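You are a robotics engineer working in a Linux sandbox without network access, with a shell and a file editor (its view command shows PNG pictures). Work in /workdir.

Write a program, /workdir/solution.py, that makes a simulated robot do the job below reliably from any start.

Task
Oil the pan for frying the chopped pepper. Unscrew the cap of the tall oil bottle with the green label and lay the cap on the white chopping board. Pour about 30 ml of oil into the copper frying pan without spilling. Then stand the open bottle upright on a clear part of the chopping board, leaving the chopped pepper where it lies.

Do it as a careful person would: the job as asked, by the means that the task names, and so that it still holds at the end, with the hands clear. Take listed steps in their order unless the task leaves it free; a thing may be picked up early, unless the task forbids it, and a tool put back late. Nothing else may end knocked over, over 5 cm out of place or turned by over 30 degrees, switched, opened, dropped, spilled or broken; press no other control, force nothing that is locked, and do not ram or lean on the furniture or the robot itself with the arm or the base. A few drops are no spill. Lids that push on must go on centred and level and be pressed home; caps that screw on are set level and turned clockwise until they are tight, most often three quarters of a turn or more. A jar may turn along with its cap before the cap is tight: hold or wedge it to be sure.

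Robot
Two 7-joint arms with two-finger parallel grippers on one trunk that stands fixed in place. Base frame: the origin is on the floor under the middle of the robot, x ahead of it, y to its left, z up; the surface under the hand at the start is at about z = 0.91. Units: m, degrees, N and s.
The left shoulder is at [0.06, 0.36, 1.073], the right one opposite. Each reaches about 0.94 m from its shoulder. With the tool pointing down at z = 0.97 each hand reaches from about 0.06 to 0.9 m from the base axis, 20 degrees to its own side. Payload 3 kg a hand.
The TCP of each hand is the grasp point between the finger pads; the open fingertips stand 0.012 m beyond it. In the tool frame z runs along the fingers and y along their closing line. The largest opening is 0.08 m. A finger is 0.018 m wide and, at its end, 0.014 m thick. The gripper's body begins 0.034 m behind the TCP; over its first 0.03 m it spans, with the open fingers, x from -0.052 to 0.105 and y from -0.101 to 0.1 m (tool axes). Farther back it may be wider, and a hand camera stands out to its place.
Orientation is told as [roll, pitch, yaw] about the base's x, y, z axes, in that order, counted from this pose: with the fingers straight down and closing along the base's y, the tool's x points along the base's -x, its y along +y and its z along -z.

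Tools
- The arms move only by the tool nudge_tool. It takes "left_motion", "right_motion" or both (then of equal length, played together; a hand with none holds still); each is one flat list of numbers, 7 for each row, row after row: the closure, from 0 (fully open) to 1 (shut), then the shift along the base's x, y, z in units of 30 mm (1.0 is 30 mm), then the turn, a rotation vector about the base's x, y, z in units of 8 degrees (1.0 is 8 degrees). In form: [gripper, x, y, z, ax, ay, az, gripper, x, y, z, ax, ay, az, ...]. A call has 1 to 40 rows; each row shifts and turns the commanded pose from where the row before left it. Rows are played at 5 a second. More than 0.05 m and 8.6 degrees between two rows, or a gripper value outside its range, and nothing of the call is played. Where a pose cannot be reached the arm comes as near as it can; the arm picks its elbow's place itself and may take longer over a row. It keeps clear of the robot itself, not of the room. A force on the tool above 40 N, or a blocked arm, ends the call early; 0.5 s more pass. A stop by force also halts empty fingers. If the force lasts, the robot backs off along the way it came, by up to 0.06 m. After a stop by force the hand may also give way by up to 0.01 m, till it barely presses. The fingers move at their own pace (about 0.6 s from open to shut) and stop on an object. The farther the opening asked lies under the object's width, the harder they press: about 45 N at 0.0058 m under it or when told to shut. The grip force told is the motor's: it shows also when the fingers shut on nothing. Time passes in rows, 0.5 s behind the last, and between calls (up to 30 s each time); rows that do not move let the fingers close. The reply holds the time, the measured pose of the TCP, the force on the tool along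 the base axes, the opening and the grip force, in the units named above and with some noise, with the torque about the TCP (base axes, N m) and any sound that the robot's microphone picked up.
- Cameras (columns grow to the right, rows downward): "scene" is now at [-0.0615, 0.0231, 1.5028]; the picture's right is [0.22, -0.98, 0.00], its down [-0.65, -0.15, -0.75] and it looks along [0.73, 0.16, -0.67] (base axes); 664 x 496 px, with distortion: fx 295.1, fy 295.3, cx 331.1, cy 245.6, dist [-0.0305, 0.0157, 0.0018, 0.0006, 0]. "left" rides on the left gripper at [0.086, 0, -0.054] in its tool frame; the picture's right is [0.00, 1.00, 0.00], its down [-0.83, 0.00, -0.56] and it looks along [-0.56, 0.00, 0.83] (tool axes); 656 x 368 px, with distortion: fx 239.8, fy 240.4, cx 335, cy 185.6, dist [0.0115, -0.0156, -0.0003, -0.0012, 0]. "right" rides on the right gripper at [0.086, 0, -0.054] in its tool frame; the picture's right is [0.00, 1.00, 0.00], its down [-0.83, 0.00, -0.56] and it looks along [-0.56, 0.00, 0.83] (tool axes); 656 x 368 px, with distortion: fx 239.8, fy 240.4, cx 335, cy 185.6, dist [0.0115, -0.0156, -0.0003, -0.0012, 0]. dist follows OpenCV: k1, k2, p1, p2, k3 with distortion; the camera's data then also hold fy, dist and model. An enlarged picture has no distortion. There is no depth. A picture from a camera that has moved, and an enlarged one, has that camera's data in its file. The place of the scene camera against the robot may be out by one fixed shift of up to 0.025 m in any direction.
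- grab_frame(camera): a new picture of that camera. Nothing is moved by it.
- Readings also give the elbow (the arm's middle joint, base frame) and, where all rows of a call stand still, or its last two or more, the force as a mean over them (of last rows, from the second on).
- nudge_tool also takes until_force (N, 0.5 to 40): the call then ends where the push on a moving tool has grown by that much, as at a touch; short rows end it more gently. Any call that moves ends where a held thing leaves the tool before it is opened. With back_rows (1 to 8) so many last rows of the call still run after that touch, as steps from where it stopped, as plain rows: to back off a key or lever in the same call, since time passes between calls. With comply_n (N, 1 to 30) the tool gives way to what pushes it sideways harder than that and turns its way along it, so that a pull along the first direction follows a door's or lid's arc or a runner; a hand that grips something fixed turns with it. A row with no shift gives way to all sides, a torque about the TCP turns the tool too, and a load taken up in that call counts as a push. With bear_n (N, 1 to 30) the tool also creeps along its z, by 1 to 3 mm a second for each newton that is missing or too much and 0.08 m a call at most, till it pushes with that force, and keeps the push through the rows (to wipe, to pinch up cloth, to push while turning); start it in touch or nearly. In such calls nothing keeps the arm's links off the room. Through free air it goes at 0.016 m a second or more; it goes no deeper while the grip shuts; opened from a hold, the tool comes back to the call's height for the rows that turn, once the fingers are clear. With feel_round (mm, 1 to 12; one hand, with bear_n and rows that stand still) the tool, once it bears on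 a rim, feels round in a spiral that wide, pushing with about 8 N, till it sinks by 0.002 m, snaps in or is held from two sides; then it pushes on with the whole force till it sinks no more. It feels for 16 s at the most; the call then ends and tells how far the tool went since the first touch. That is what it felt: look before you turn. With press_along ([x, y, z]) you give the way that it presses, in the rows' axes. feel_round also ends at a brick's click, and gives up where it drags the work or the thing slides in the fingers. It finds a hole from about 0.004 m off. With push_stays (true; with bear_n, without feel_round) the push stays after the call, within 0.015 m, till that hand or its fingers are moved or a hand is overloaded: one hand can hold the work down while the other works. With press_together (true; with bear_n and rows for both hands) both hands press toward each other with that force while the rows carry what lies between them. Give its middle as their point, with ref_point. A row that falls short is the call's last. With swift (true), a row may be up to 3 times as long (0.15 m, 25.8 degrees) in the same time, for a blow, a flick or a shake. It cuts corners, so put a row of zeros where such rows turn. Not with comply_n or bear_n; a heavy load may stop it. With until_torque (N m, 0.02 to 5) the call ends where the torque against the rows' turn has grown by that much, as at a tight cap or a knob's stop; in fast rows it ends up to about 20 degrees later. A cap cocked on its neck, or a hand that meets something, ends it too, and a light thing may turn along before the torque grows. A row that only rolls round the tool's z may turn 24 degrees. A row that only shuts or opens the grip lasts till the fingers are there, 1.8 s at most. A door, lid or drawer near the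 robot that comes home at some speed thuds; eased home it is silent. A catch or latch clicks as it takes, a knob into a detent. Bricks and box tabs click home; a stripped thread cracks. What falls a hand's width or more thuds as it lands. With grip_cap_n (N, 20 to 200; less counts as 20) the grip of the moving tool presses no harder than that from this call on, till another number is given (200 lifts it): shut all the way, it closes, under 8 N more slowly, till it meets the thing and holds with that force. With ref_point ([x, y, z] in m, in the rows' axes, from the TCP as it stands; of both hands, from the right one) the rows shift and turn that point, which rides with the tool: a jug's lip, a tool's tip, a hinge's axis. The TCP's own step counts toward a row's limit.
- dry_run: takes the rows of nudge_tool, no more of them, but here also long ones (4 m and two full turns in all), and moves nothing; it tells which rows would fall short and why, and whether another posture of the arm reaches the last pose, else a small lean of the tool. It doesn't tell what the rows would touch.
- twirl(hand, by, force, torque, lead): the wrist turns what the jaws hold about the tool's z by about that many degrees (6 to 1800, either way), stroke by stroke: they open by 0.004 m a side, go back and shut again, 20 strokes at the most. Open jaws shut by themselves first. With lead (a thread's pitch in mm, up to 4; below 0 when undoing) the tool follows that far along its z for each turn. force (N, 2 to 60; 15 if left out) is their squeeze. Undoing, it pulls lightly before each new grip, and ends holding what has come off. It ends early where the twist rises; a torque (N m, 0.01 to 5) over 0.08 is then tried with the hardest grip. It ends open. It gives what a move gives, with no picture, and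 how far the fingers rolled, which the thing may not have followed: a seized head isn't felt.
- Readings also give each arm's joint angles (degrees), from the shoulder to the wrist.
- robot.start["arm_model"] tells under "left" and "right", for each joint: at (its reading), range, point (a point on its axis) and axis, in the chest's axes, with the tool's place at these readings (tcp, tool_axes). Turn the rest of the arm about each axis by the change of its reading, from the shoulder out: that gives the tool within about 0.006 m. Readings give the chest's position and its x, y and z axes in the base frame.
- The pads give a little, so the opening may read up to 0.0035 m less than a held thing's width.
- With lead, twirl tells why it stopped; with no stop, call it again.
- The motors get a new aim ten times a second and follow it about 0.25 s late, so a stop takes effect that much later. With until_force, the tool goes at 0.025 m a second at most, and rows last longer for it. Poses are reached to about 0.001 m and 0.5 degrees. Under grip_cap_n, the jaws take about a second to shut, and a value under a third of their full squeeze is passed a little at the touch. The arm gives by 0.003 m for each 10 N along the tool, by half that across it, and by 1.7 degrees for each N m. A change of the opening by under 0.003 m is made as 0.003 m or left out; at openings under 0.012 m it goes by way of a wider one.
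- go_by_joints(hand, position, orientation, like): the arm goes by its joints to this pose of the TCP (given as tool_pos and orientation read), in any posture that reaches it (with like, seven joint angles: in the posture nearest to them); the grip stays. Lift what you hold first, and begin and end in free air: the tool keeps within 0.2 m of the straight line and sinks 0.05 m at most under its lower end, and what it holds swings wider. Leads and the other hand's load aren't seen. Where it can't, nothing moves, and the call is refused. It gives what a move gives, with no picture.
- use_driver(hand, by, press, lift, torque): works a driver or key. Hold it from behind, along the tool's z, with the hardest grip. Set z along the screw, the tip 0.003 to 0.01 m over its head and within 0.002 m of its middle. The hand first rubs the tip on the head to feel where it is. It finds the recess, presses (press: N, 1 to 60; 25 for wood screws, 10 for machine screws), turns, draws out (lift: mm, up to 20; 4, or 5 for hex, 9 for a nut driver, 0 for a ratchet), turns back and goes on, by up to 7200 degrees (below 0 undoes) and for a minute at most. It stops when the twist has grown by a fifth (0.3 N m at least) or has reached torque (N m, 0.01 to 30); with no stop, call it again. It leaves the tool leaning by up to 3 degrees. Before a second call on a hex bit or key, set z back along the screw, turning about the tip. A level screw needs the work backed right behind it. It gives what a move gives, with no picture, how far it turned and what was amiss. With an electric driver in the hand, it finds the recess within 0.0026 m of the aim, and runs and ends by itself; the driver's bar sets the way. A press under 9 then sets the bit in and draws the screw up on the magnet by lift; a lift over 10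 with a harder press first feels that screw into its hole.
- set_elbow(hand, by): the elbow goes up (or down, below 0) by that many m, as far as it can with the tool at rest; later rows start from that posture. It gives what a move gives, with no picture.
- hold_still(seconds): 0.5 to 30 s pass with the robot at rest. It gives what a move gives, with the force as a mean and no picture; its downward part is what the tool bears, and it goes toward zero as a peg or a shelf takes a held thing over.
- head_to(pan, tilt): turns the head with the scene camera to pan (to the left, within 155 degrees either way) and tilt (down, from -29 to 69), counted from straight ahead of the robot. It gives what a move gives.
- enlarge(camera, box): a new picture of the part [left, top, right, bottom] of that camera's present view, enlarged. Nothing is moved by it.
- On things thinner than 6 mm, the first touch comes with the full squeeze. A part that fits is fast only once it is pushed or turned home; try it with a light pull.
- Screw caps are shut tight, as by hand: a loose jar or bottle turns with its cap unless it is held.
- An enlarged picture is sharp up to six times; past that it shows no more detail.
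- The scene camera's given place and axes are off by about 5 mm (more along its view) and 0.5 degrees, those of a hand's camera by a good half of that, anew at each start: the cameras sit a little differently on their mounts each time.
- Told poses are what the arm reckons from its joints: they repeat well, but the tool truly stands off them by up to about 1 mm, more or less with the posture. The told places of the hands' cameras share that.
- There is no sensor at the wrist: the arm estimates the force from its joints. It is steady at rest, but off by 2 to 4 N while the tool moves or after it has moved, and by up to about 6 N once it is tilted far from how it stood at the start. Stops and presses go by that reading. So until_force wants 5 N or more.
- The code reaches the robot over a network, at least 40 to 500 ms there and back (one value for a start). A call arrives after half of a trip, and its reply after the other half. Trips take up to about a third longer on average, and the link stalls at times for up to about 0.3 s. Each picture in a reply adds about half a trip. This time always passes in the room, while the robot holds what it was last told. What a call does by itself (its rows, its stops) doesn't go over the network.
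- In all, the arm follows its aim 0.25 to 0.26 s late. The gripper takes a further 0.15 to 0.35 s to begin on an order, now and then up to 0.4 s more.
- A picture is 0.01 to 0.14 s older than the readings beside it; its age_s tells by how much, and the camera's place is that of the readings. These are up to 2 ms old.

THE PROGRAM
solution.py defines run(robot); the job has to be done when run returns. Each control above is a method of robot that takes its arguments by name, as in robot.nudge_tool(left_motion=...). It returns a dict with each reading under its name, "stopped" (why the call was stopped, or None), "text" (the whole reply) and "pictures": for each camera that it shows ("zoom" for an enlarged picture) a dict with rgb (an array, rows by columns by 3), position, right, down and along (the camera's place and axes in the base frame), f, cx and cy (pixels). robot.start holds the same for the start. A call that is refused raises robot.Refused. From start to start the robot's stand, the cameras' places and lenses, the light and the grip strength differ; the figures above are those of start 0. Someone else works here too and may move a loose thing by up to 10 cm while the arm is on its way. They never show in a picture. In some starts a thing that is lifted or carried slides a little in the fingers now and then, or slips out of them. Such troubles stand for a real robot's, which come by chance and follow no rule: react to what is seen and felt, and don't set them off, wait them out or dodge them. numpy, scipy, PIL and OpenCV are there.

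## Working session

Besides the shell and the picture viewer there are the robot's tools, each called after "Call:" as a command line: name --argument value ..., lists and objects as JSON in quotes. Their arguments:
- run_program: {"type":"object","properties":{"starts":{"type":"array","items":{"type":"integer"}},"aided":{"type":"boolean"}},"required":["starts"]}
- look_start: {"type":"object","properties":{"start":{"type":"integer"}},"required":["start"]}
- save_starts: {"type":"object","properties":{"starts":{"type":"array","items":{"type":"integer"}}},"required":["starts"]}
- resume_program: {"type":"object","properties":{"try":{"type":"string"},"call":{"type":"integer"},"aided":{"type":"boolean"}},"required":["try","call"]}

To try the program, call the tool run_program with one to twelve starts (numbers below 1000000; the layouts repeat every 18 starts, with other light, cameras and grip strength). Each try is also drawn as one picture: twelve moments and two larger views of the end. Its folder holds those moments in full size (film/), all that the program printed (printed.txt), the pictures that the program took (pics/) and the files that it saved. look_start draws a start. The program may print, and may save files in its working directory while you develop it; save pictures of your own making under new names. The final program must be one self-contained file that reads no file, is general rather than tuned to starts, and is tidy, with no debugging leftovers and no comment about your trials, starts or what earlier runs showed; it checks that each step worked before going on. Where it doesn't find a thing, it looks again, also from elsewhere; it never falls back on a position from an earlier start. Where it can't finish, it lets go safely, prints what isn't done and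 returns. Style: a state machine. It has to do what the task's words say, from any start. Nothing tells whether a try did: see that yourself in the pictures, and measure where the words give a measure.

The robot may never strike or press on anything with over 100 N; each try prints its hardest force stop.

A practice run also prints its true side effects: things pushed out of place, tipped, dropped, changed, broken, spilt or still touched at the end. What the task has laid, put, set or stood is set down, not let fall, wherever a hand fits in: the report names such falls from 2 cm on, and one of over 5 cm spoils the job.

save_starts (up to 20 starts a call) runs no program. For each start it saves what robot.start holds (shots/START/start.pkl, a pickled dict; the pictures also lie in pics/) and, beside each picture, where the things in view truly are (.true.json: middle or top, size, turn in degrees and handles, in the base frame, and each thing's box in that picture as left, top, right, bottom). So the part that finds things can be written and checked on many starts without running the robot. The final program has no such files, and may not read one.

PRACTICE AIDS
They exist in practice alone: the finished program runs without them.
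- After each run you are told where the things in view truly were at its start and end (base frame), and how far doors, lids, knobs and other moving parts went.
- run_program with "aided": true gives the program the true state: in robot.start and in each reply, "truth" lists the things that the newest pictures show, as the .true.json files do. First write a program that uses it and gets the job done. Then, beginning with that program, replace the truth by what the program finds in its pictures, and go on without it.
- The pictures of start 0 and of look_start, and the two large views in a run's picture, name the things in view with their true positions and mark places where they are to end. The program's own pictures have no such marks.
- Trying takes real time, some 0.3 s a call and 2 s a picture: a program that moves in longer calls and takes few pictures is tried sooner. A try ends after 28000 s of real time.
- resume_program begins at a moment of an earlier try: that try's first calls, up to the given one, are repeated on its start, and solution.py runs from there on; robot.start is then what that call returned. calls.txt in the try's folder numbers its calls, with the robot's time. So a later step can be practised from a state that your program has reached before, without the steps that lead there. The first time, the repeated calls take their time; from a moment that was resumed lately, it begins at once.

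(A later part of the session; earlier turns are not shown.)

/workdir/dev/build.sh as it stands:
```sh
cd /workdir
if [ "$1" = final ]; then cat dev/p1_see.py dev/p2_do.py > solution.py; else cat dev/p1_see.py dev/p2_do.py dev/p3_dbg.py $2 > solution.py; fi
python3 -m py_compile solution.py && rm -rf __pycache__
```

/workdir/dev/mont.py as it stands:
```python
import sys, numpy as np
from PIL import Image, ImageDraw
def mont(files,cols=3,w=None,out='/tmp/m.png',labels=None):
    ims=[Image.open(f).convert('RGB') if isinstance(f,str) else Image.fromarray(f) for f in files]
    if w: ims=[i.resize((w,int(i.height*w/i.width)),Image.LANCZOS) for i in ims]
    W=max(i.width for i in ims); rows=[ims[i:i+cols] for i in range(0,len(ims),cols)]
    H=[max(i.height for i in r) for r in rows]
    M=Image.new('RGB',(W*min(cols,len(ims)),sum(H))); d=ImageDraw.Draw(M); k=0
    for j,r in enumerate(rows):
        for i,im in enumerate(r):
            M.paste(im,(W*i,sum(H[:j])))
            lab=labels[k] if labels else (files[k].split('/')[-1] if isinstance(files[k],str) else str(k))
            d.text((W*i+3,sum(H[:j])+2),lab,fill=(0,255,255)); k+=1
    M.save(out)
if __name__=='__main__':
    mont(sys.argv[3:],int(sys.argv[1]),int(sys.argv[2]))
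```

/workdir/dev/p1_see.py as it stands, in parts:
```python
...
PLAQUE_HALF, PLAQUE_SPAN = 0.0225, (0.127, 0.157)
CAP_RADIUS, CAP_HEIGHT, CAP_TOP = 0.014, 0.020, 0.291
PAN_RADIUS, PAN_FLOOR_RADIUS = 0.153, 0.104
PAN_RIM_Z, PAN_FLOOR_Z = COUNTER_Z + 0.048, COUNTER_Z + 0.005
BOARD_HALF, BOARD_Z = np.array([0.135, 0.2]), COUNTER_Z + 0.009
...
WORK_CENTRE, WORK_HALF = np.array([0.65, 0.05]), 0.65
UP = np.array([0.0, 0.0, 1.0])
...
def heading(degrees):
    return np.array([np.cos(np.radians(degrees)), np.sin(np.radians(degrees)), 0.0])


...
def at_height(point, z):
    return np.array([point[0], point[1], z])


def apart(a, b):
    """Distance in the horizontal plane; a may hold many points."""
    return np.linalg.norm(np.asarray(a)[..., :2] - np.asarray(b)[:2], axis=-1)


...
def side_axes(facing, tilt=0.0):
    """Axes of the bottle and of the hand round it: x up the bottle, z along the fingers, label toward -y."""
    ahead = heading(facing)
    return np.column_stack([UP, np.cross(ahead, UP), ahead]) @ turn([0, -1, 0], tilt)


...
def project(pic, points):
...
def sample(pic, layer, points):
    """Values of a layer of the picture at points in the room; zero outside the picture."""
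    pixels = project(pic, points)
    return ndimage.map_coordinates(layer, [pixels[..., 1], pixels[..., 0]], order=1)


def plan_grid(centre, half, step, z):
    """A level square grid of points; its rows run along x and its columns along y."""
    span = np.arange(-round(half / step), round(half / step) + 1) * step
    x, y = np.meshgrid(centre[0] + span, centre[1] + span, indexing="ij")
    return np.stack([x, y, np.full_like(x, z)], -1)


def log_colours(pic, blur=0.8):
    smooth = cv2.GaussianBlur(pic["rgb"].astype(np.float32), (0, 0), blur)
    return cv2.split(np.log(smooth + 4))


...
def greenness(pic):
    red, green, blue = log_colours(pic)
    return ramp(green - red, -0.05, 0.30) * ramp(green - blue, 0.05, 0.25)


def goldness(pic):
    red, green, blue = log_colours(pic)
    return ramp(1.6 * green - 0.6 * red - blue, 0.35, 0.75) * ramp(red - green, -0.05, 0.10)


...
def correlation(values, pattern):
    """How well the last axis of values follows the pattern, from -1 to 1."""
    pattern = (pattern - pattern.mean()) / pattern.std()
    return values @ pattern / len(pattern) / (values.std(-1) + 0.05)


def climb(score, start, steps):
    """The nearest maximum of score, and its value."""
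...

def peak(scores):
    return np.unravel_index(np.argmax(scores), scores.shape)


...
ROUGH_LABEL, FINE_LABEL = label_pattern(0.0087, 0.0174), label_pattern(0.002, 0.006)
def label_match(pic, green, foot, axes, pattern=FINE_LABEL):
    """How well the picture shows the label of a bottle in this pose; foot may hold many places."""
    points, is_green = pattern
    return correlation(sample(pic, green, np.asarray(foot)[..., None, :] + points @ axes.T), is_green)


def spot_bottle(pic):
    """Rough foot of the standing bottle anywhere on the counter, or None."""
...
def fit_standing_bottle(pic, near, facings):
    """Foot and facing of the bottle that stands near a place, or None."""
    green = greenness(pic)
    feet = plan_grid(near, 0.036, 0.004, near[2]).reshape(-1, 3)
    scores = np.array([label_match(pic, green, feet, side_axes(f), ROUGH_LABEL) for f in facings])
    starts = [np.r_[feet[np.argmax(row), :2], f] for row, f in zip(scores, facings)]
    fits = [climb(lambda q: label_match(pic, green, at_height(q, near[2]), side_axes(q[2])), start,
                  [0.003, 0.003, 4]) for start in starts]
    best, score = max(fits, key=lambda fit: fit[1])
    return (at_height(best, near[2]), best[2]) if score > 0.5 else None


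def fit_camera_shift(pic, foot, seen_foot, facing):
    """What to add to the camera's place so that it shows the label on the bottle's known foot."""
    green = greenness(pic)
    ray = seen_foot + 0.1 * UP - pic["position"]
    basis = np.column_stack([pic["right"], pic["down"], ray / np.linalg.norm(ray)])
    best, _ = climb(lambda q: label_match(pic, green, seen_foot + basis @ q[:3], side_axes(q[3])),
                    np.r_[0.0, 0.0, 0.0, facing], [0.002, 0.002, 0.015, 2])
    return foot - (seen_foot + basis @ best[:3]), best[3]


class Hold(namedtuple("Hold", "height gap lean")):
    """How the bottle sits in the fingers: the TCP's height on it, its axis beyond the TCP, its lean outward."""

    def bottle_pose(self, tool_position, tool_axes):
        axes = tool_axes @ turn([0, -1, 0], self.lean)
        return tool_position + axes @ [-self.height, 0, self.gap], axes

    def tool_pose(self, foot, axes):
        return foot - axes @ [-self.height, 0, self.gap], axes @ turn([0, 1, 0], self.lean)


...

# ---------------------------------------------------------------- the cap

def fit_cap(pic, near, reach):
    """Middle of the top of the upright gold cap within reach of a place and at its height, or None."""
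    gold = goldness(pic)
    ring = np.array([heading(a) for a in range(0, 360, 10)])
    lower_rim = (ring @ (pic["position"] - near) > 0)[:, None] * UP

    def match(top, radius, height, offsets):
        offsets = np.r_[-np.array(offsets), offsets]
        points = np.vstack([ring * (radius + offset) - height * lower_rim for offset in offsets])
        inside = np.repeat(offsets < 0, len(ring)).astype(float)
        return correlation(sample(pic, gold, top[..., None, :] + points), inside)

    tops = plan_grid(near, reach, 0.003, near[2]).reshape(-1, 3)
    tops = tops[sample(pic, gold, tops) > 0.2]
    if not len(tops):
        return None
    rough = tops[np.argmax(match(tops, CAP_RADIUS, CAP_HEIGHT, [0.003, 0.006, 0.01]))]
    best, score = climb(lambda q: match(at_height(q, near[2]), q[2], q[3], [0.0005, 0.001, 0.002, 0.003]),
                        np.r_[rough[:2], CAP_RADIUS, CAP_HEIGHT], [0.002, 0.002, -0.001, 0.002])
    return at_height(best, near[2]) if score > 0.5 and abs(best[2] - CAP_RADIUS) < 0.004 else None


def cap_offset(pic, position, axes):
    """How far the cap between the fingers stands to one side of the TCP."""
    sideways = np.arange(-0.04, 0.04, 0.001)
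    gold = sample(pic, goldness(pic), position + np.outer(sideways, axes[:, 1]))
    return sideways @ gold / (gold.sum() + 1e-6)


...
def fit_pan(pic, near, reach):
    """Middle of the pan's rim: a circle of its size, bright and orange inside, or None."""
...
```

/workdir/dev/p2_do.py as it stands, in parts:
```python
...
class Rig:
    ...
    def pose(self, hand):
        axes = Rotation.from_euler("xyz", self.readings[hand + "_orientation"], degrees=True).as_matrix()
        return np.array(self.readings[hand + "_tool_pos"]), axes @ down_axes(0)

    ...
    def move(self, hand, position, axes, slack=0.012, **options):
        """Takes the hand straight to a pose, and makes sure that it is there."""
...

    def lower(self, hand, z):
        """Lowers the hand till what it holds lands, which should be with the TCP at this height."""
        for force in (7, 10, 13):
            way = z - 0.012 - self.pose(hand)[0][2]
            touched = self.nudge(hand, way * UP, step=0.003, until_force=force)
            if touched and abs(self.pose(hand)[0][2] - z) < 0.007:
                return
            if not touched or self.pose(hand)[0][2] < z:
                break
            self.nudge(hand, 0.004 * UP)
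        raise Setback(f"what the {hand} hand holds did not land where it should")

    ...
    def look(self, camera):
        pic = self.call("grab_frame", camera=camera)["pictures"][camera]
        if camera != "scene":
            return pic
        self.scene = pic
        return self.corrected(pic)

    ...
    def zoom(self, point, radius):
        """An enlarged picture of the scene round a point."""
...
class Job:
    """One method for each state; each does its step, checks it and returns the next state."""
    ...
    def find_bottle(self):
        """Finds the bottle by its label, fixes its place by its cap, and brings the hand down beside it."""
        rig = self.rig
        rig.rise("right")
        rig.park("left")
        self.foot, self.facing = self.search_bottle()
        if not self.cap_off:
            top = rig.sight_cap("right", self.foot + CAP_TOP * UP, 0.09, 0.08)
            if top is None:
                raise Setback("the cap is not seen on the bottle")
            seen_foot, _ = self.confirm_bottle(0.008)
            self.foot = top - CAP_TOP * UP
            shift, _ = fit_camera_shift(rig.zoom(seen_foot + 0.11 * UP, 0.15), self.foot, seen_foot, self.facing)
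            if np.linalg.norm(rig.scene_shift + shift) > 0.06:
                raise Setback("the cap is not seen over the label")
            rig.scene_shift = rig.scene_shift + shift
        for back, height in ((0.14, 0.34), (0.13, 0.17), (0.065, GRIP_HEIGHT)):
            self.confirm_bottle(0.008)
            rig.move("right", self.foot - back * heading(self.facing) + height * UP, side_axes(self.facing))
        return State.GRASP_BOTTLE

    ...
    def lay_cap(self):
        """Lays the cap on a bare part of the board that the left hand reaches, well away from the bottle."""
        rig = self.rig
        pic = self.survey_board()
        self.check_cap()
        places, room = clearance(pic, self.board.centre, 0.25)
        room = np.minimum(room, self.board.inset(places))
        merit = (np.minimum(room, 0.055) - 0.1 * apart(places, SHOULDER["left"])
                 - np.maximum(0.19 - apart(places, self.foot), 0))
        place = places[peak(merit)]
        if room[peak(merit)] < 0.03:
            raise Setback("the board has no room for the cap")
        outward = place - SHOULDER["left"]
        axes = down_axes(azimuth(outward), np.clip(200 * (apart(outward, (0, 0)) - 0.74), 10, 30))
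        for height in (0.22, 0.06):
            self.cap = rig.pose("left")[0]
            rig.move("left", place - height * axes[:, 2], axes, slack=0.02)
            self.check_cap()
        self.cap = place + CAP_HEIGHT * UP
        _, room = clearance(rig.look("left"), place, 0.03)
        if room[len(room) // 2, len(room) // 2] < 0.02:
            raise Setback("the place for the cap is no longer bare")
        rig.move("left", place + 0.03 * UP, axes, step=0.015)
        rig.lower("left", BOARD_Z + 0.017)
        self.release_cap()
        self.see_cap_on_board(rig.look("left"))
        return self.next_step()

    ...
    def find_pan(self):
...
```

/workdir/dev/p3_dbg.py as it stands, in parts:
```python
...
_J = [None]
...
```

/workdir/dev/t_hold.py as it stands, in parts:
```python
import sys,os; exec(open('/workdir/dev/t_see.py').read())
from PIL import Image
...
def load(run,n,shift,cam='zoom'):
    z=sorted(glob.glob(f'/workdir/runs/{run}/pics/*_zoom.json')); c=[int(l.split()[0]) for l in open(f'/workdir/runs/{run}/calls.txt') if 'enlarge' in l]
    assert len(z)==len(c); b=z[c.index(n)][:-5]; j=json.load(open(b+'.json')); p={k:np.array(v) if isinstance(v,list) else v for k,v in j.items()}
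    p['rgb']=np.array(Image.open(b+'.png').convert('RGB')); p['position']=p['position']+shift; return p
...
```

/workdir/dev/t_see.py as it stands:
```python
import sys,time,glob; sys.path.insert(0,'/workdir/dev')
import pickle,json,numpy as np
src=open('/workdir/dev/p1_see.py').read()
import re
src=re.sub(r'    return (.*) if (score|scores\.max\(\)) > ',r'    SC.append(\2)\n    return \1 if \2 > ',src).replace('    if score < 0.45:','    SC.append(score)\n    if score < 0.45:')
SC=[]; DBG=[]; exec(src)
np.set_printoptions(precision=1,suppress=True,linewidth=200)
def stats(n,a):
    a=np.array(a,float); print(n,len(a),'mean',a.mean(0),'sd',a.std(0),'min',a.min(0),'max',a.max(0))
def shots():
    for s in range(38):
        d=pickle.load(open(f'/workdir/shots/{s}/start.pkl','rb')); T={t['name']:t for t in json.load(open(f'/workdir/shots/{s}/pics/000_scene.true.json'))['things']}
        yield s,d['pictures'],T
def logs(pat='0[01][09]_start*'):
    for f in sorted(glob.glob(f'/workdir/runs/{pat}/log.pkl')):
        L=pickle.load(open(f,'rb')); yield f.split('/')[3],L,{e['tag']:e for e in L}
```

View /tmp/m.png

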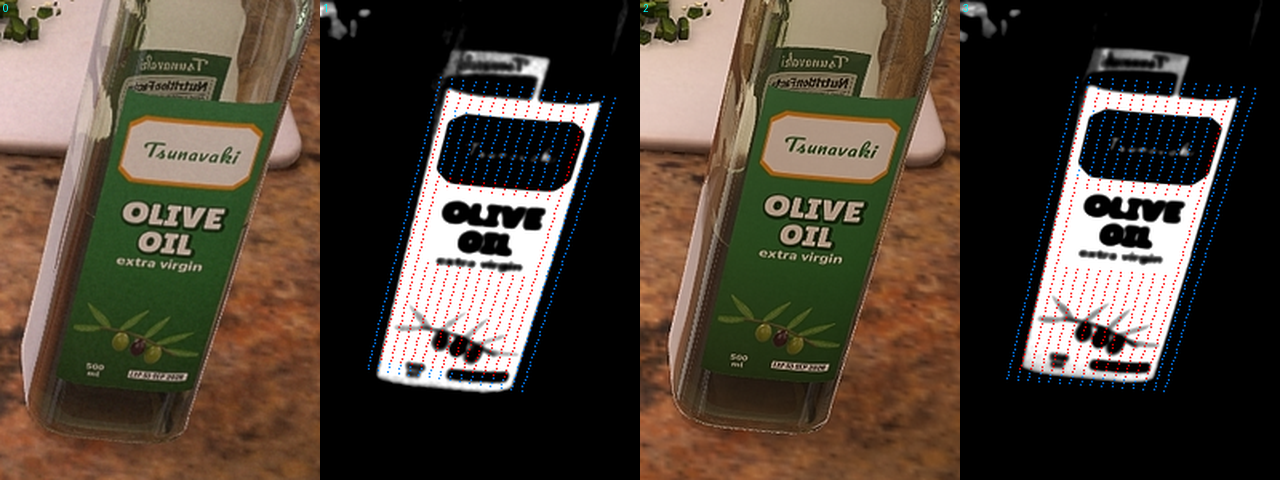

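```bash
cd /workdir; python3 - <<'EOF'
def rep(a,b):
    global s
    assert s.count(a)==1,a
    s=s.replace(a,b)
s=open('dev/p1_see.py').read()
rep('''    best, _ = climb(lambda q: label_match(pic, green, seen_foot + basis @ q[:3], side_axes(q[3])),
                    np.r_[0.0, 0.0, 0.0, facing], [0.002, 0.002, 0.015, 2])
    return foot - (seen_foot + basis @ best[:3]), best[3]
''','''    best, _ = best_climb(lambda q: label_match(pic, green, seen_foot + basis @ q[:3], side_axes(q[3])),
                         [np.r_[0.0, 0.0, depth, facing] for depth in np.linspace(-0.075, 0.05, 6)],
                         [0.002, 0.002, 0.01, 2])
    return foot - (seen_foot + basis @ best[:3])
''')
rep('''def peak(scores):''','''def best_climb(score, starts, steps):
    return max((climb(score, start, steps) for start in starts), key=lambda fit: fit[1])


def peak(scores):''')
rep('''    fits = [climb(lambda q: label_match(pic, green, at_height(q, near[2]), side_axes(q[2])), start,
                  [0.003, 0.003, 4]) for start in starts]
    best, score = max(fits, key=lambda fit: fit[1])
''','''    best, score = best_climb(lambda q: label_match(pic, green, at_height(q, near[2]), side_axes(q[2])), starts,
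                             [0.003, 0.003, 4])
''')
open('dev/p1_see.py','w').write(s)
s=open('dev/p2_do.py').read()
rep("            shift, _ = fit_camera_shift(","            shift = fit_camera_shift(")
rep("for height in (0.22, 0.06):","for height in (0.22, 0.1):")
rep('''        rig.move("left", place + 0.03 * UP, axes, step=0.015)
        rig.lower("left", BOARD_Z + 0.017)
''','''        rig.move("left", place + 0.036 * UP, axes, step=0.015)
        rig.lower("left", BOARD_Z + 0.02, within=0.01)
''')
rep('''    def lower(self, hand, z):''','''    def lower(self, hand, z, within=0.007):''')
rep('''            way = z - 0.012 - self.pose(hand)[0][2]''','''            way = z - within - 0.005 - self.pose(hand)[0][2]''')
rep('''abs(self.pose(hand)[0][2] - z) < 0.007:''','''abs(self.pose(hand)[0][2] - z) < within:''')
open('dev/p2_do.py','w').write(s)
EOF
cd dev; cat > t_shift2.py <<'EOF'
exec(open('/workdir/dev/t_hold.py').read().split("if __name__")[0])
for f in sorted(glob.glob('/workdir/runs/03[45]_*/log.pkl')+glob.glob('/workdir/runs/013_*/log.pkl')):
    e=[e for e in pickle.load(open(f,'rb')) if e[2]=='fit_camera_shift'][0]; t=time.time(); sh=fit_camera_shift(*e[3])
    print(f.split('/')[3],e[4][0],sh,f'{1000*np.linalg.norm(sh-e[4][0]):.0f}mm {time.time()-t:.2f}s')
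EOF
python3 t_shift2.py; cd ..; grep -h "stopped in row" runs/03[45]_*/trace.txt | grep " l \[" | awk '{print $7}' | tr '\n' ' '
```

```text
013_start1 [-0.023 -0.005 -0.009] [-0.023 -0.005 -0.009] 0mm 0.15s
013_start13 [-0.008 -0.012 -0.012] [-0.008 -0.012 -0.012] 0mm 0.16s
013_start15 [-0.01   0.    -0.007] [-0.01   0.    -0.007] 0mm 0.15s
013_start16 [-0.002  0.004 -0.005] [-0.002  0.004 -0.005] 0mm 0.15s
013_start3 [-0.009 -0.011 -0.004] [-0.009 -0.011 -0.004] 0mm 0.16s
013_start5 [ 0.01   0.002 -0.005] [ 0.01   0.002 -0.005] 0mm 0.15s
034_start20 [ 0.007 -0.008 -0.007] [ 0.007 -0.008 -0.007] 0mm 0.15s
034_start21 [-0.02  -0.001  0.005] [-0.05   0.009  0.028] 39mm 0.17s
034_start22 [-0.01  -0.009 -0.01 ] [-0.01  -0.009 -0.01 ] 0mm 0.20s
034_start23 [-0.002  0.004 -0.003] [-0.002  0.004 -0.003] 0mm 0.15s
034_start24 [-0.003  0.005 -0.007] [-0.003  0.005 -0.007] 0mm 0.14s
034_start25 [-0.001 -0.001 -0.013] [-0.001 -0.001 -0.013] 0mm 0.14s
034_start26 [-0.012 -0.003 -0.019] [-0.012 -0.003 -0.019] 0mm 0.18s
034_start27 [ 0.    -0.008 -0.008] [ 0.    -0.008 -0.008] 0mm 0.16s
035_start26 [-0.012 -0.003 -0.019] [-0.012 -0.003 -0.019] 0mm 0.16s
035_start28 [ 0.01   0.002 -0.015] [ 0.01   0.002 -0.015] 0mm 0.17s
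035_start29 [-0.004 -0.001 -0.011] [-0.004 -0.001 -0.011] 0mm 0.15s
035_start30 [ 0.003  0.002 -0.016] [ 0.003  0.002 -0.016] 0mm 0.15s
035_start31 [-0.003  0.003 -0.011] [-0.003  0.003 -0.011] 0mm 0.17s
035_start32 [ 0.006  0.006 -0.016] [ 0.006  0.006 -0.016] 0mm 0.15s
035_start33 [-0.03   0.016  0.007] [ 0.008  0.002 -0.02 ] 48mm 0.17s
035_start34 [-0.014 -0.009 -0.007] [-0.014 -0.009 -0.007] 0mm 0.16s
0.9369] 0.9358] 0.9365] 0.9361] 0.9349] 0.9369] 0.9382] 0.9271] 0.9362] 0.9363] 0.9347] 0.9364] 0.9355] 0.9364] 0.9365] 
```

```bash
cd /workdir/dev; cat > t_shift3.py <<'EOF'
exec(open('/workdir/dev/t_hold.py').read().split("if __name__")[0])
from mont import mont
ims=[]
for f in ('034_start21','035_start33','035_start28'):
    e=[e for e in pickle.load(open(f'/workdir/runs/{f}/log.pkl','rb')) if e[2]=='fit_camera_shift'][0]; p,foot,seen,fa=e[3]
    print(p['rgb'].shape,project(p,seen+CAP_TOP*UP)); ims+=[p['rgb'][:,180:480],np.dstack([(greenness(p)*255).astype(np.uint8),(greenness(p)*255).astype(np.uint8),(goldness(p)*255).astype(np.uint8)])[:,180:480]]
mont(ims,6,215,'/tmp/m.png')
EOF
python3 t_shift3.py
```

```text
(498, 664, 3) [405.167 -15.318]
(498, 664, 3) [406.573 -21.278]
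(498, 664, 3) [394.688 -15.717]
```

View /tmp/m.png

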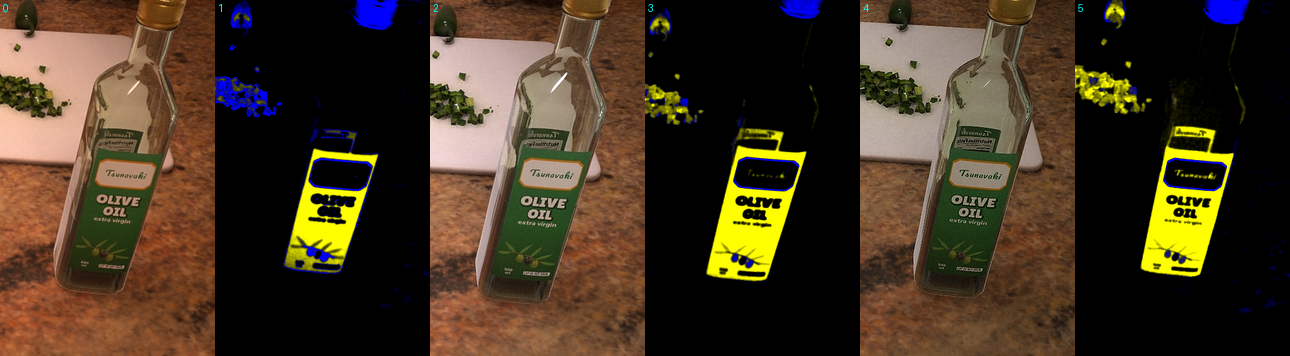

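```bash
cd /workdir; python3 - <<'EOF'
def rep(a,b):
    global s
    assert s.count(a)==1,a
    s=s.replace(a,b)
s=open('dev/p1_see.py').read()
old=s[s.index("def fit_camera_shift("):s.index("class Hold(")]
s=s.replace(old,"")
old=s[s.index("def fit_cap("):s.index("def cap_offset(")]
new='''def cap_match(pic, gold, top, radius=CAP_RADIUS, height=CAP_HEIGHT, offsets=(0.0005, 0.001, 0.002, 0.003)):
    """How well the picture shows the outline of an upright cap; top may hold many places."""
    lower_rim = ((pic["position"] - top) @ RING.T > 0)[..., None] * UP
    offsets = np.r_[-np.array(offsets), offsets]
    points = np.concatenate([top[..., None, :] + RING * (radius + offset) - height * lower_rim
                             for offset in offsets], -2)
    return correlation(sample(pic, gold, points), np.repeat(offsets < 0, len(RING)).astype(float))


def fit_cap(pic, near, reach):
    """Middle of the top of the upright gold cap within reach of a place and at its height, or None."""
    gold = goldness(pic)
    tops = plan_grid(near, reach, 0.003, near[2]).reshape(-1, 3)
    tops = tops[sample(pic, gold, tops) > 0.2]
    if not len(tops):
        return None
    rough = tops[np.argmax(cap_match(pic, gold, tops, offsets=(0.003, 0.006, 0.01)))]
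    best, score = climb(lambda q: cap_match(pic, gold, at_height(q, near[2]), q[2], q[3]),
                        np.r_[rough[:2], CAP_RADIUS, CAP_HEIGHT], [0.002, 0.002, -0.001, 0.002])
    return at_height(best, near[2]) if score > 0.5 and abs(best[2] - CAP_RADIUS) < 0.004 else None


def fit_camera_shift(pic, foot, seen_foot, facing):
    """What to add to the camera's place so that it shows label and cap over the bottle's known foot."""
    green, gold = greenness(pic), goldness(pic)
    ray = seen_foot + 0.14 * UP - pic["position"]
    basis = np.column_stack([pic["right"], pic["down"], ray / np.linalg.norm(ray)])

    def match(q):
        place = seen_foot + basis @ q[:3]
        return label_match(pic, green, place, side_axes(q[3])) + cap_match(pic, gold, place + CAP_TOP * UP)

    starts = [np.r_[0.0, 0.0, depth, facing] for depth in np.linspace(-0.075, 0.05, 6)]
    best, _ = best_climb(match, starts, [0.002, 0.002, 0.01, 2])
    return foot - (seen_foot + basis @ best[:3])


'''
s=s.replace(old,new)
rep('''# ---------------------------------------------------------------- the cap

''','''# ---------------------------------------------------------------- the cap

RING = np.array([heading(degrees) for degrees in range(0, 360, 10)])


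''')
open('dev/p1_see.py','w').write(s)
s=open('dev/p2_do.py').read()
rep("fit_camera_shift(rig.zoom(seen_foot + 0.11 * UP, 0.15), ","fit_camera_shift(rig.zoom(seen_foot + 0.17 * UP, 0.17), ")
open('dev/p2_do.py','w').write(s)
EOF
cat > dev/x_find.py <<'EOF'

class _Stop(Exception): pass
_fcs = fit_camera_shift
def fit_camera_shift(*a):
    _J[0].rig.scene_shift = _fcs(*a); raise _Stop
def run(robot):
    job = Job(robot)
    try: job.find_bottle()
    except _Stop: pass
    except Setback as e: print(e)
    rig = job.rig; rig.look("scene"); T = {t["name"]: t for t in rig.readings["truth"]}
    pan = at_height(np.array(T["frying pan"]["centre"]) - [0, .097, 0], PAN_RIM_Z)
    print(rig.scene_shift, "pan err mm", (1000 * (job.find_pan() - pan)).round(0))
    _pk.dump(_LOG, open("log.pkl", "wb"))
EOF
sh dev/build.sh dev dev/x_find.py
```

```text
(no output)
```

Call:
run_program --starts '[21,33,26,28,1,35]' --aided true

```text
start 21: the program ran to its end; ended at 16 s after 13 calls; force stops 0; side effects: none; picture: runs/036_start21/film.png
truly, at the start (base frame, m): olive oil bottle middle [0.525, -0.15, 1.054], turned -90.0 degrees; frying pan middle [0.505, 0.347, 0.953], turned -90.0 degrees; chopping board top [0.81, -0.07, 0.919], turned -88.0 degrees; lid middle [0.525, -0.15, 1.191], turned -90.0 degrees
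truly, at the end (base frame, m): olive oil bottle middle [0.525, -0.15, 1.054], turned -90.0 degrees; frying pan middle [0.505, 0.347, 0.953], turned -90.0 degrees; chopping board top [0.81, -0.07, 0.919], turned -88.0 degrees; lid middle [0.525, -0.15, 1.191], turned -90.0 degrees; jalapeno piece middle [0.792, -0.127, 0.923], turned -90.0 degrees
[-0.038  0.004  0.018] pan err mm [-7. 14.  0.]

start 33: the program ran to its end; ended at 15 s after 15 calls; force stops 0; side effects: none; picture: runs/036_start33/film.png
truly, at the start (base frame, m): olive oil bottle middle [0.575, -0.15, 1.054], turned -90.0 degrees; frying pan middle [0.555, 0.347, 0.953], turned -90.0 degrees; chopping board top [0.86, -0.07, 0.919], turned -88.0 degrees; lid middle [0.575, -0.15, 1.191], turned -90.0 degrees
truly, at the end (base frame, m): olive oil bottle middle [0.575, -0.15, 1.054], turned -90.0 degrees; frying pan middle [0.555, 0.347, 0.953], turned -90.0 degrees; chopping board top [0.86, -0.07, 0.919], turned -88.0 degrees; lid middle [0.575, -0.15, 1.191], turned -90.0 degrees; jalapeno piece middle [0.821, -0.111, 0.928], turned -113.0 degrees
[-0.012  0.009 -0.005] pan err mm [-3. 12.  0.]

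start 26: the program ran to its end; ended at 17 s after 15 calls; force stops 0; side effects: none; picture: runs/036_start26/film.png
truly, at the start (base frame, m): olive oil bottle middle [0.575, -0.15, 1.054], turned -90.0 degrees; frying pan middle [0.555, 0.347, 0.953], turned -90.0 degrees; chopping board top [0.86, -0.07, 0.919], turned -88.0 degrees; lid middle [0.575, -0.15, 1.191], turned -90.0 degrees
truly, at the end (base frame, m): olive oil bottle middle [0.575, -0.15, 1.054], turned -90.0 degrees; frying pan middle [0.555, 0.347, 0.953], turned -90.0 degrees; chopping board top [0.86, -0.07, 0.919], turned -88.0 degrees; lid middle [0.575, -0.15, 1.191], turned -90.0 degrees
[-0.032  0.004 -0.004] pan err mm [ 9. 18.  0.]

start 28: the program ran to its end; ended at 12 s after 13 calls; force stops 0; side effects: none; picture: runs/036_start28/film.png
truly, at the start (base frame, m): olive oil bottle middle [0.525, -0.1, 1.054], turned -90.0 degrees; frying pan middle [0.505, 0.397, 0.953], turned -90.0 degrees; chopping board top [0.81, -0.02, 0.919], turned -88.0 degrees; lid middle [0.525, -0.1, 1.191], turned -90.0 degrees
truly, at the end (base frame, m): olive oil bottle middle [0.525, -0.1, 1.054], turned -90.0 degrees; frying pan middle [0.505, 0.397, 0.953], turned -90.0 degrees; chopping board top [0.81, -0.02, 0.919], turned -88.0 degrees; lid middle [0.525, -0.1, 1.191], turned -90.0 degrees; jalapeno piece middle [0.771, -0.061, 0.928], turned -113.0 degrees
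[-0.008  0.008 -0.   ] pan err mm [-1. 16.  0.]

start 1: the program ran to its end; ended at 16 s after 15 calls; force stops 0; side effects: none; picture: runs/036_start1/film.png
truly, at the start (base frame, m): olive oil bottle middle [0.525, -0.1, 1.054], turned -90.0 degrees; frying pan middle [0.505, 0.397, 0.953], turned -90.0 degrees; chopping board top [0.81, -0.02, 0.919], turned -88.0 degrees; lid middle [0.525, -0.1, 1.191], turned -90.0 degrees
truly, at the end (base frame, m): olive oil bottle middle [0.525, -0.1, 1.054], turned -90.0 degrees; frying pan middle [0.505, 0.397, 0.953], turned -90.0 degrees; chopping board top [0.81, -0.02, 0.919], turned -88.0 degrees; lid middle [0.525, -0.1, 1.191], turned -90.0 degrees; jalapeno piece middle [0.771, -0.061, 0.928], turned -113.0 degrees
[-0.039 -0.     0.004] pan err mm [-5. 12.  0.]

start 35: the program ran to its end; ended at 18 s after 15 calls; force stops 0; side effects: none; picture: runs/036_start35/film.png
truly, at the start (base frame, m): olive oil bottle middle [0.575, -0.15, 1.054], turned -90.0 degrees; frying pan middle [0.555, 0.347, 0.953], turned -90.0 degrees; chopping board top [0.86, -0.07, 0.919], turned -88.0 degrees; lid middle [0.575, -0.15, 1.191], turned -90.0 degrees
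truly, at the end (base frame, m): olive oil bottle middle [0.575, -0.15, 1.054], turned -90.0 degrees; frying pan middle [0.555, 0.347, 0.953], turned -90.0 degrees; chopping board top [0.86, -0.07, 0.919], turned -88.0 degrees; lid middle [0.575, -0.15, 1.191], turned -90.0 degrees
[-0.029 -0.001  0.008] pan err mm [ 7. 18.  0.]
```

Call:
save_starts --starts '[38,39,40,41,42,43,44,45,46,47,48,49,50,51,52,53,54,55,56,57]'

```text
shots/38: start.pkl, pics/000_scene.true.json, pics/000_right.true.json, pics/000_left.true.json
shots/39: start.pkl, pics/000_scene.true.json, pics/000_right.true.json, pics/000_left.true.json
shots/40: start.pkl, pics/000_scene.true.json, pics/000_right.true.json, pics/000_left.true.json
shots/41: start.pkl, pics/000_scene.true.json, pics/000_right.true.json, pics/000_left.true.json
shots/42: start.pkl, pics/000_scene.true.json, pics/000_right.true.json, pics/000_left.true.json
shots/43: start.pkl, pics/000_scene.true.json, pics/000_right.true.json, pics/000_left.true.json
shots/44: start.pkl, pics/000_scene.true.json, pics/000_right.true.json, pics/000_left.true.json
shots/45: start.pkl, pics/000_scene.true.json, pics/000_right.true.json, pics/000_left.true.json
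shots/46: start.pkl, pics/000_scene.true.json, pics/000_right.true.json, pics/000_left.true.json
shots/47: start.pkl, pics/000_scene.true.json, pics/000_right.true.json, pics/000_left.true.json
shots/48: start.pkl, pics/000_scene.true.json, pics/000_right.true.json, pics/000_left.true.json
shots/49: start.pkl, pics/000_scene.true.json, pics/000_right.true.json, pics/000_left.true.json
shots/50: start.pkl, pics/000_scene.true.json, pics/000_right.true.json, pics/000_left.true.json
shots/51: start.pkl, pics/000_scene.true.json, pics/000_right.true.json, pics/000_left.true.json
shots/52: start.pkl, pics/000_scene.true.json, pics/000_right.true.json, pics/000_left.true.json
shots/53: start.pkl, pics/000_scene.true.json, pics/000_right.true.json, pics/000_left.true.json
shots/54: start.pkl, pics/000_scene.true.json, pics/000_right.true.json, pics/000_left.true.json
shots/55: start.pkl, pics/000_scene.true.json, pics/000_right.true.json, pics/000_left.true.json
shots/56: start.pkl, pics/000_scene.true.json, pics/000_right.true.json, pics/000_left.true.json
shots/57: start.pkl, pics/000_scene.true.json, pics/000_right.true.json, pics/000_left.true.json
```

Call:
save_starts --starts '[58,59,60,61,62,63,64,65,66,67,68,69,70,71,72,73,74,75,76,77]'

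```text
shots/58: start.pkl, pics/000_scene.true.json, pics/000_right.true.json, pics/000_left.true.json
shots/59: start.pkl, pics/000_scene.true.json, pics/000_right.true.json, pics/000_left.true.json
shots/60: start.pkl, pics/000_scene.true.json, pics/000_right.true.json, pics/000_left.true.json
shots/61: start.pkl, pics/000_scene.true.json, pics/000_right.true.json, pics/000_left.true.json
shots/62: start.pkl, pics/000_scene.true.json, pics/000_right.true.json, pics/000_left.true.json
shots/63: start.pkl, pics/000_scene.true.json, pics/000_right.true.json, pics/000_left.true.json
shots/64: start.pkl, pics/000_scene.true.json, pics/000_right.true.json, pics/000_left.true.json
shots/65: start.pkl, pics/000_scene.true.json, pics/000_right.true.json, pics/000_left.true.json
shots/66: start.pkl, pics/000_scene.true.json, pics/000_right.true.json, pics/000_left.true.json
shots/67: start.pkl, pics/000_scene.true.json, pics/000_right.true.json, pics/000_left.true.json
shots/68: start.pkl, pics/000_scene.true.json, pics/000_right.true.json, pics/000_left.true.json
shots/69: start.pkl, pics/000_scene.true.json, pics/000_right.true.json, pics/000_left.true.json
shots/70: start.pkl, pics/000_scene.true.json, pics/000_right.true.json, pics/000_left.true.json
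shots/71: start.pkl, pics/000_scene.true.json, pics/000_right.true.json, pics/000_left.true.json
shots/72: start.pkl, pics/000_scene.true.json, pics/000_right.true.json, pics/000_left.true.json
shots/73: start.pkl, pics/000_scene.true.json, pics/000_right.true.json, pics/000_left.true.json
shots/74: start.pkl, pics/000_scene.true.json, pics/000_right.true.json, pics/000_left.true.json
shots/75: start.pkl, pics/000_scene.true.json, pics/000_right.true.json, pics/000_left.true.json
shots/76: start.pkl, pics/000_scene.true.json, pics/000_right.true.json, pics/000_left.true.json
shots/77: start.pkl, pics/000_scene.true.json, pics/000_right.true.json, pics/000_left.true.json
```

Call:
save_starts --starts '[78,79,80,81,82,83,84,85,86,87,88,89,90,91,92,93,94,95,96,97]'

```text
shots/78: start.pkl, pics/000_scene.true.json, pics/000_right.true.json, pics/000_left.true.json
shots/79: start.pkl, pics/000_scene.true.json, pics/000_right.true.json, pics/000_left.true.json
shots/80: start.pkl, pics/000_scene.true.json, pics/000_right.true.json, pics/000_left.true.json
shots/81: start.pkl, pics/000_scene.true.json, pics/000_right.true.json, pics/000_left.true.json
shots/82: start.pkl, pics/000_scene.true.json, pics/000_right.true.json, pics/000_left.true.json
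shots/83: start.pkl, pics/000_scene.true.json, pics/000_right.true.json, pics/000_left.true.json
shots/84: start.pkl, pics/000_scene.true.json, pics/000_right.true.json, pics/000_left.true.json
shots/85: start.pkl, pics/000_scene.true.json, pics/000_right.true.json, pics/000_left.true.json
shots/86: start.pkl, pics/000_scene.true.json, pics/000_right.true.json, pics/000_left.true.json
shots/87: start.pkl, pics/000_scene.true.json, pics/000_right.true.json, pics/000_left.true.json
shots/88: start.pkl, pics/000_scene.true.json, pics/000_right.true.json, pics/000_left.true.json
shots/89: start.pkl, pics/000_scene.true.json, pics/000_right.true.json, pics/000_left.true.json
shots/90: start.pkl, pics/000_scene.true.json, pics/000_right.true.json, pics/000_left.true.json
shots/91: start.pkl, pics/000_scene.true.json, pics/000_right.true.json, pics/000_left.true.json
shots/92: start.pkl, pics/000_scene.true.json, pics/000_right.true.json, pics/000_left.true.json
shots/93: start.pkl, pics/000_scene.true.json, pics/000_right.true.json, pics/000_left.true.json
shots/94: start.pkl, pics/000_scene.true.json, pics/000_right.true.json, pics/000_left.true.json
shots/95: start.pkl, pics/000_scene.true.json, pics/000_right.true.json, pics/000_left.true.json
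shots/96: start.pkl, pics/000_scene.true.json, pics/000_right.true.json, pics/000_left.true.json
shots/97: start.pkl, pics/000_scene.true.json, pics/000_right.true.json, pics/000_left.true.json
```

```bash
cd /workdir/dev; cat > t_shift4.py <<'EOF'
exec(open('/workdir/dev/t_hold.py').read().split("if __name__")[0])
from mont import mont
ims=[]
lab={'21':[-.02,-.001,.005],'26':[-.012,-.003,-.019],'28':[.01,.002,-.015],'33':[.008,.002,-.02]}
for k,sh in lab.items():
    e=[e for e in pickle.load(open(f'/workdir/runs/036_start{k}/log.pkl','rb')) if e[2]=='fit_camera_shift'][0]; p,foot,seen,fa=e[3]
    p=dict(p,position=p['position']+sh); top=foot+CAP_TOP*UP; c=project(p,top-.015*UP).astype(int); Z=5
    for layer in (p['rgb'],np.dstack([(goldness(p)*255).astype(np.uint8)]*3)):
        im=cv2.resize(layer[max(c[1]-45,0):c[1]+45,c[0]-35:c[0]+35],None,fx=Z,fy=Z,interpolation=cv2.INTER_CUBIC)
        for h,col in ((0,(255,0,0)),(.02,(0,255,0)),(.03,(0,128,255))):
            for x,y in (project(p,top+RING*CAP_RADIUS-h*UP)-[c[0]-35,max(c[1]-45,0)]+.5)*Z: cv2.circle(im,(int(x),int(y)),2,col,-1)
        ims.append(im)
mont(ims,4,300,'/tmp/m.png')
EOF
python3 t_shift4.py
```

```text
(no output)
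```

View /tmp/m.png

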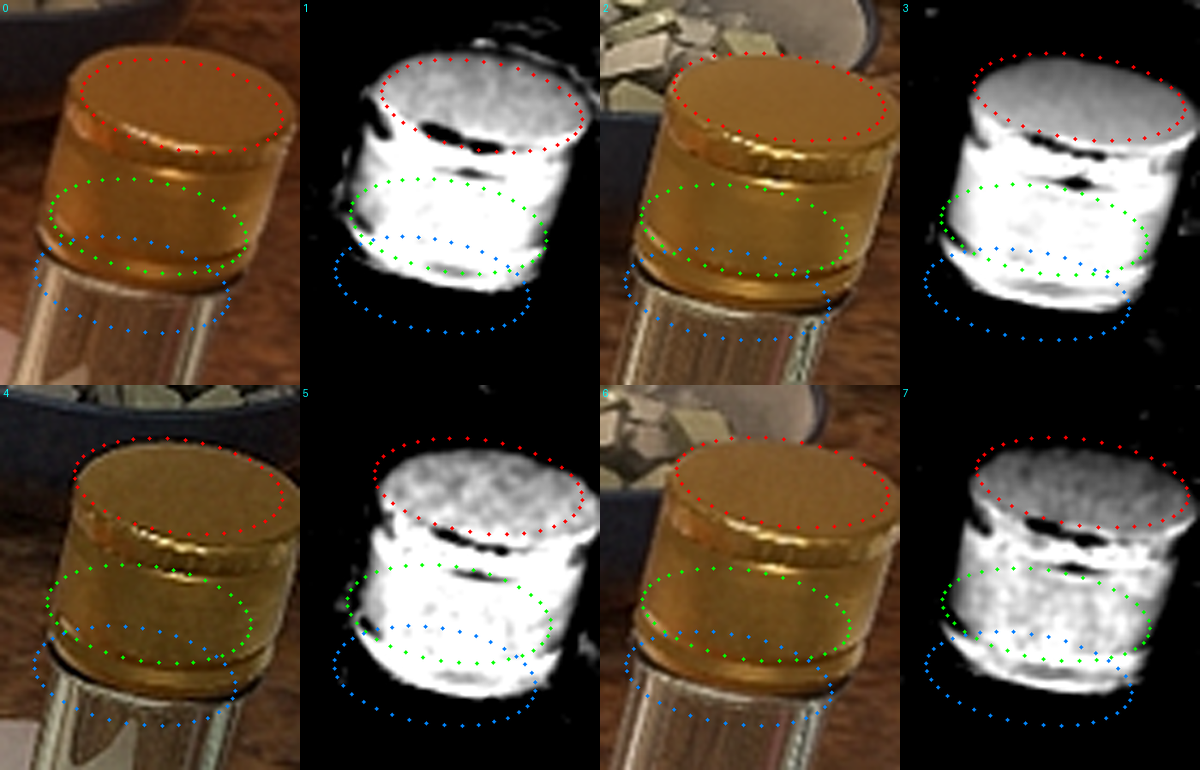

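```bash
cd /workdir; python3 - <<'EOF'
def rep(a,b):
    global s
    assert s.count(a)==1,a
    s=s.replace(a,b)
s=open('dev/p1_see.py').read()
rep("CAP_RADIUS, CAP_HEIGHT, CAP_TOP = 0.014, 0.020, 0.291","CAP_RADIUS, CAP_HEIGHT, CAP_TOP, SEAL_HEIGHT = 0.014, 0.020, 0.291, 0.005")
rep('''        return label_match(pic, green, place, side_axes(q[3])) + cap_match(pic, gold, place + CAP_TOP * UP)
''','''        return (label_match(pic, green, place, side_axes(q[3]))
                + cap_match(pic, gold, place + CAP_TOP * UP, height=CAP_HEIGHT + SEAL_HEIGHT))
''')
open('dev/p1_see.py','w').write(s)
EOF
cd dev; cat > t_shift5.py <<'EOF'
exec(open('/workdir/dev/t_hold.py').read().split("if __name__")[0])
for k in ('21','33','26','28','1','35'):
    run=f'036_start{k}'; e=[e for e in pickle.load(open(f'/workdir/runs/{run}/log.pkl','rb')) if e[2]=='fit_camera_shift'][0]; foot=e[3][1]
    n=[int(l.split()[0]) for l in open(f'/workdir/runs/{run}/calls.txt') if 'enlarge' in l][-1]; pan=at_height(np.round(foot/.025)*.025+[-.02,.4,0],PAN_RIM_Z); o=[]
    for SEAL_HEIGHT in (.004,.005,.006):
        sh=fit_camera_shift(*e[3]); o.append(f"{sh} {(1000*(fit_pan(load(run,n,sh),pan,.04)-pan))[:2].round()}")
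    print(k,*o)
EOF
python3 t_shift5.py
cat > t_col.py <<'EOF'
exec(open('/workdir/dev/t_see.py').read().replace('range(38)','range(98)'))
np.set_printoptions(precision=2,suppress=True,linewidth=200)
R=[]
for s,P,T in shots():
    p=P['scene']
    if 'olive oil bottle' not in T: continue
    foot=np.array(T['olive oil bottle']['centre'])-.144*UP; SC.clear(); f=spot_bottle(p); sc=SC[-1] if SC else 0
    r,g,b=log_colours(p); pts=(f if f is not None else foot)+ROUGH_LABEL[0][ROUGH_LABEL[1]>0]@side_axes(90).T
    SC.clear(); pan=fit_pan(p,WORK_CENTRE,.55); ps=SC[-1]
    med=[np.median(r-g),np.median(g-b),np.median(g)]
    R.append([s,sc,np.nan if f is None else apart(f,foot),np.percentile(sample(p,g-r,pts),75),np.percentile(sample(p,g-b,pts),75),ps,np.nan if pan is None else apart(pan,foot+[-.02,.4,0]),*med])
R=np.array(R); print(len(R)); print('      s, score, err, g-r, g-b, panscore, panerr, med r-g, g-b, g')
for q in (0,5,50,95,100): print(q,np.nanpercentile(R,q,axis=0))
print(R[np.argsort(R[:,3])[:6]]); print(R[np.isnan(R).any(1)|(R[:,2]>.06)|(R[:,6]>.06)])
EOF
python3 t_col.py
```

```text
21 [-0.025  0.001  0.007] [-4.  6.] [-0.031  0.002  0.009] [-6.  8.] [-0.012 -0.002 -0.003] [ 0. -2.]
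33 [ 0.002  0.005 -0.016] [0. 2.] [ 0.003  0.004 -0.017] [0. 2.] [ 0.01   0.003 -0.022] [ 0. -2.]
26 [-0.015 -0.001 -0.016] [6. 6.] [-0.015 -0.001 -0.017] [4. 4.] [-0.015 -0.001 -0.017] [4. 4.]
28 [ 0.005  0.006 -0.011] [4. 8.] [ 0.005  0.005 -0.011] [2. 6.] [-0.011  0.009 -0.003] [-6. 14.]
1 [-0.025 -0.003 -0.007] [-2.  4.] [-0.025 -0.003 -0.008] [-2.  4.] [-0.025 -0.003 -0.008] [-2.  4.]
35 [-0.014 -0.005 -0.003] [4. 6.] [-0.014 -0.005 -0.004] [4. 6.] [-0.013 -0.006 -0.005] [4. 4.]
98
      s, score, err, g-r, g-b, panscore, panerr, med r-g, g-b, g
0 [0.   0.63 0.   0.26 0.76 0.66 0.   0.12 0.16 4.26]
5 [4.85 0.7  0.01 0.32 0.81 0.7  0.   0.16 0.2  4.43]
50 [48.5   0.76  0.02  0.4   0.88  0.74  0.02  0.21  0.24  4.58]
95 [92.15  0.8   0.04  0.48  0.94  0.79  0.04  0.26  0.29  4.73]
100 [97.    0.83  0.05  0.56  0.95  0.8   0.05  0.33  0.31  4.9 ]
[[21.    0.63  0.02  0.26  0.95  0.78  0.01  0.33  0.31  4.55]
 [56.    0.68  0.03  0.28  0.91  0.73  0.03  0.24  0.22  4.67]
 [83.    0.74  0.02  0.29  0.89  0.74  0.02  0.21  0.23  4.61]
 [ 4.    0.68  0.02  0.31  0.86  0.76  0.    0.21  0.23  4.68]
 [53.    0.71  0.01  0.32  0.8   0.76  0.01  0.21  0.21  4.76]
 [74.    0.71  0.04  0.33  0.88  0.71  0.04  0.22  0.24  4.69]]
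[]
```

```bash
cd /workdir; sh dev/build.sh dev
```

```text
(no output)
```

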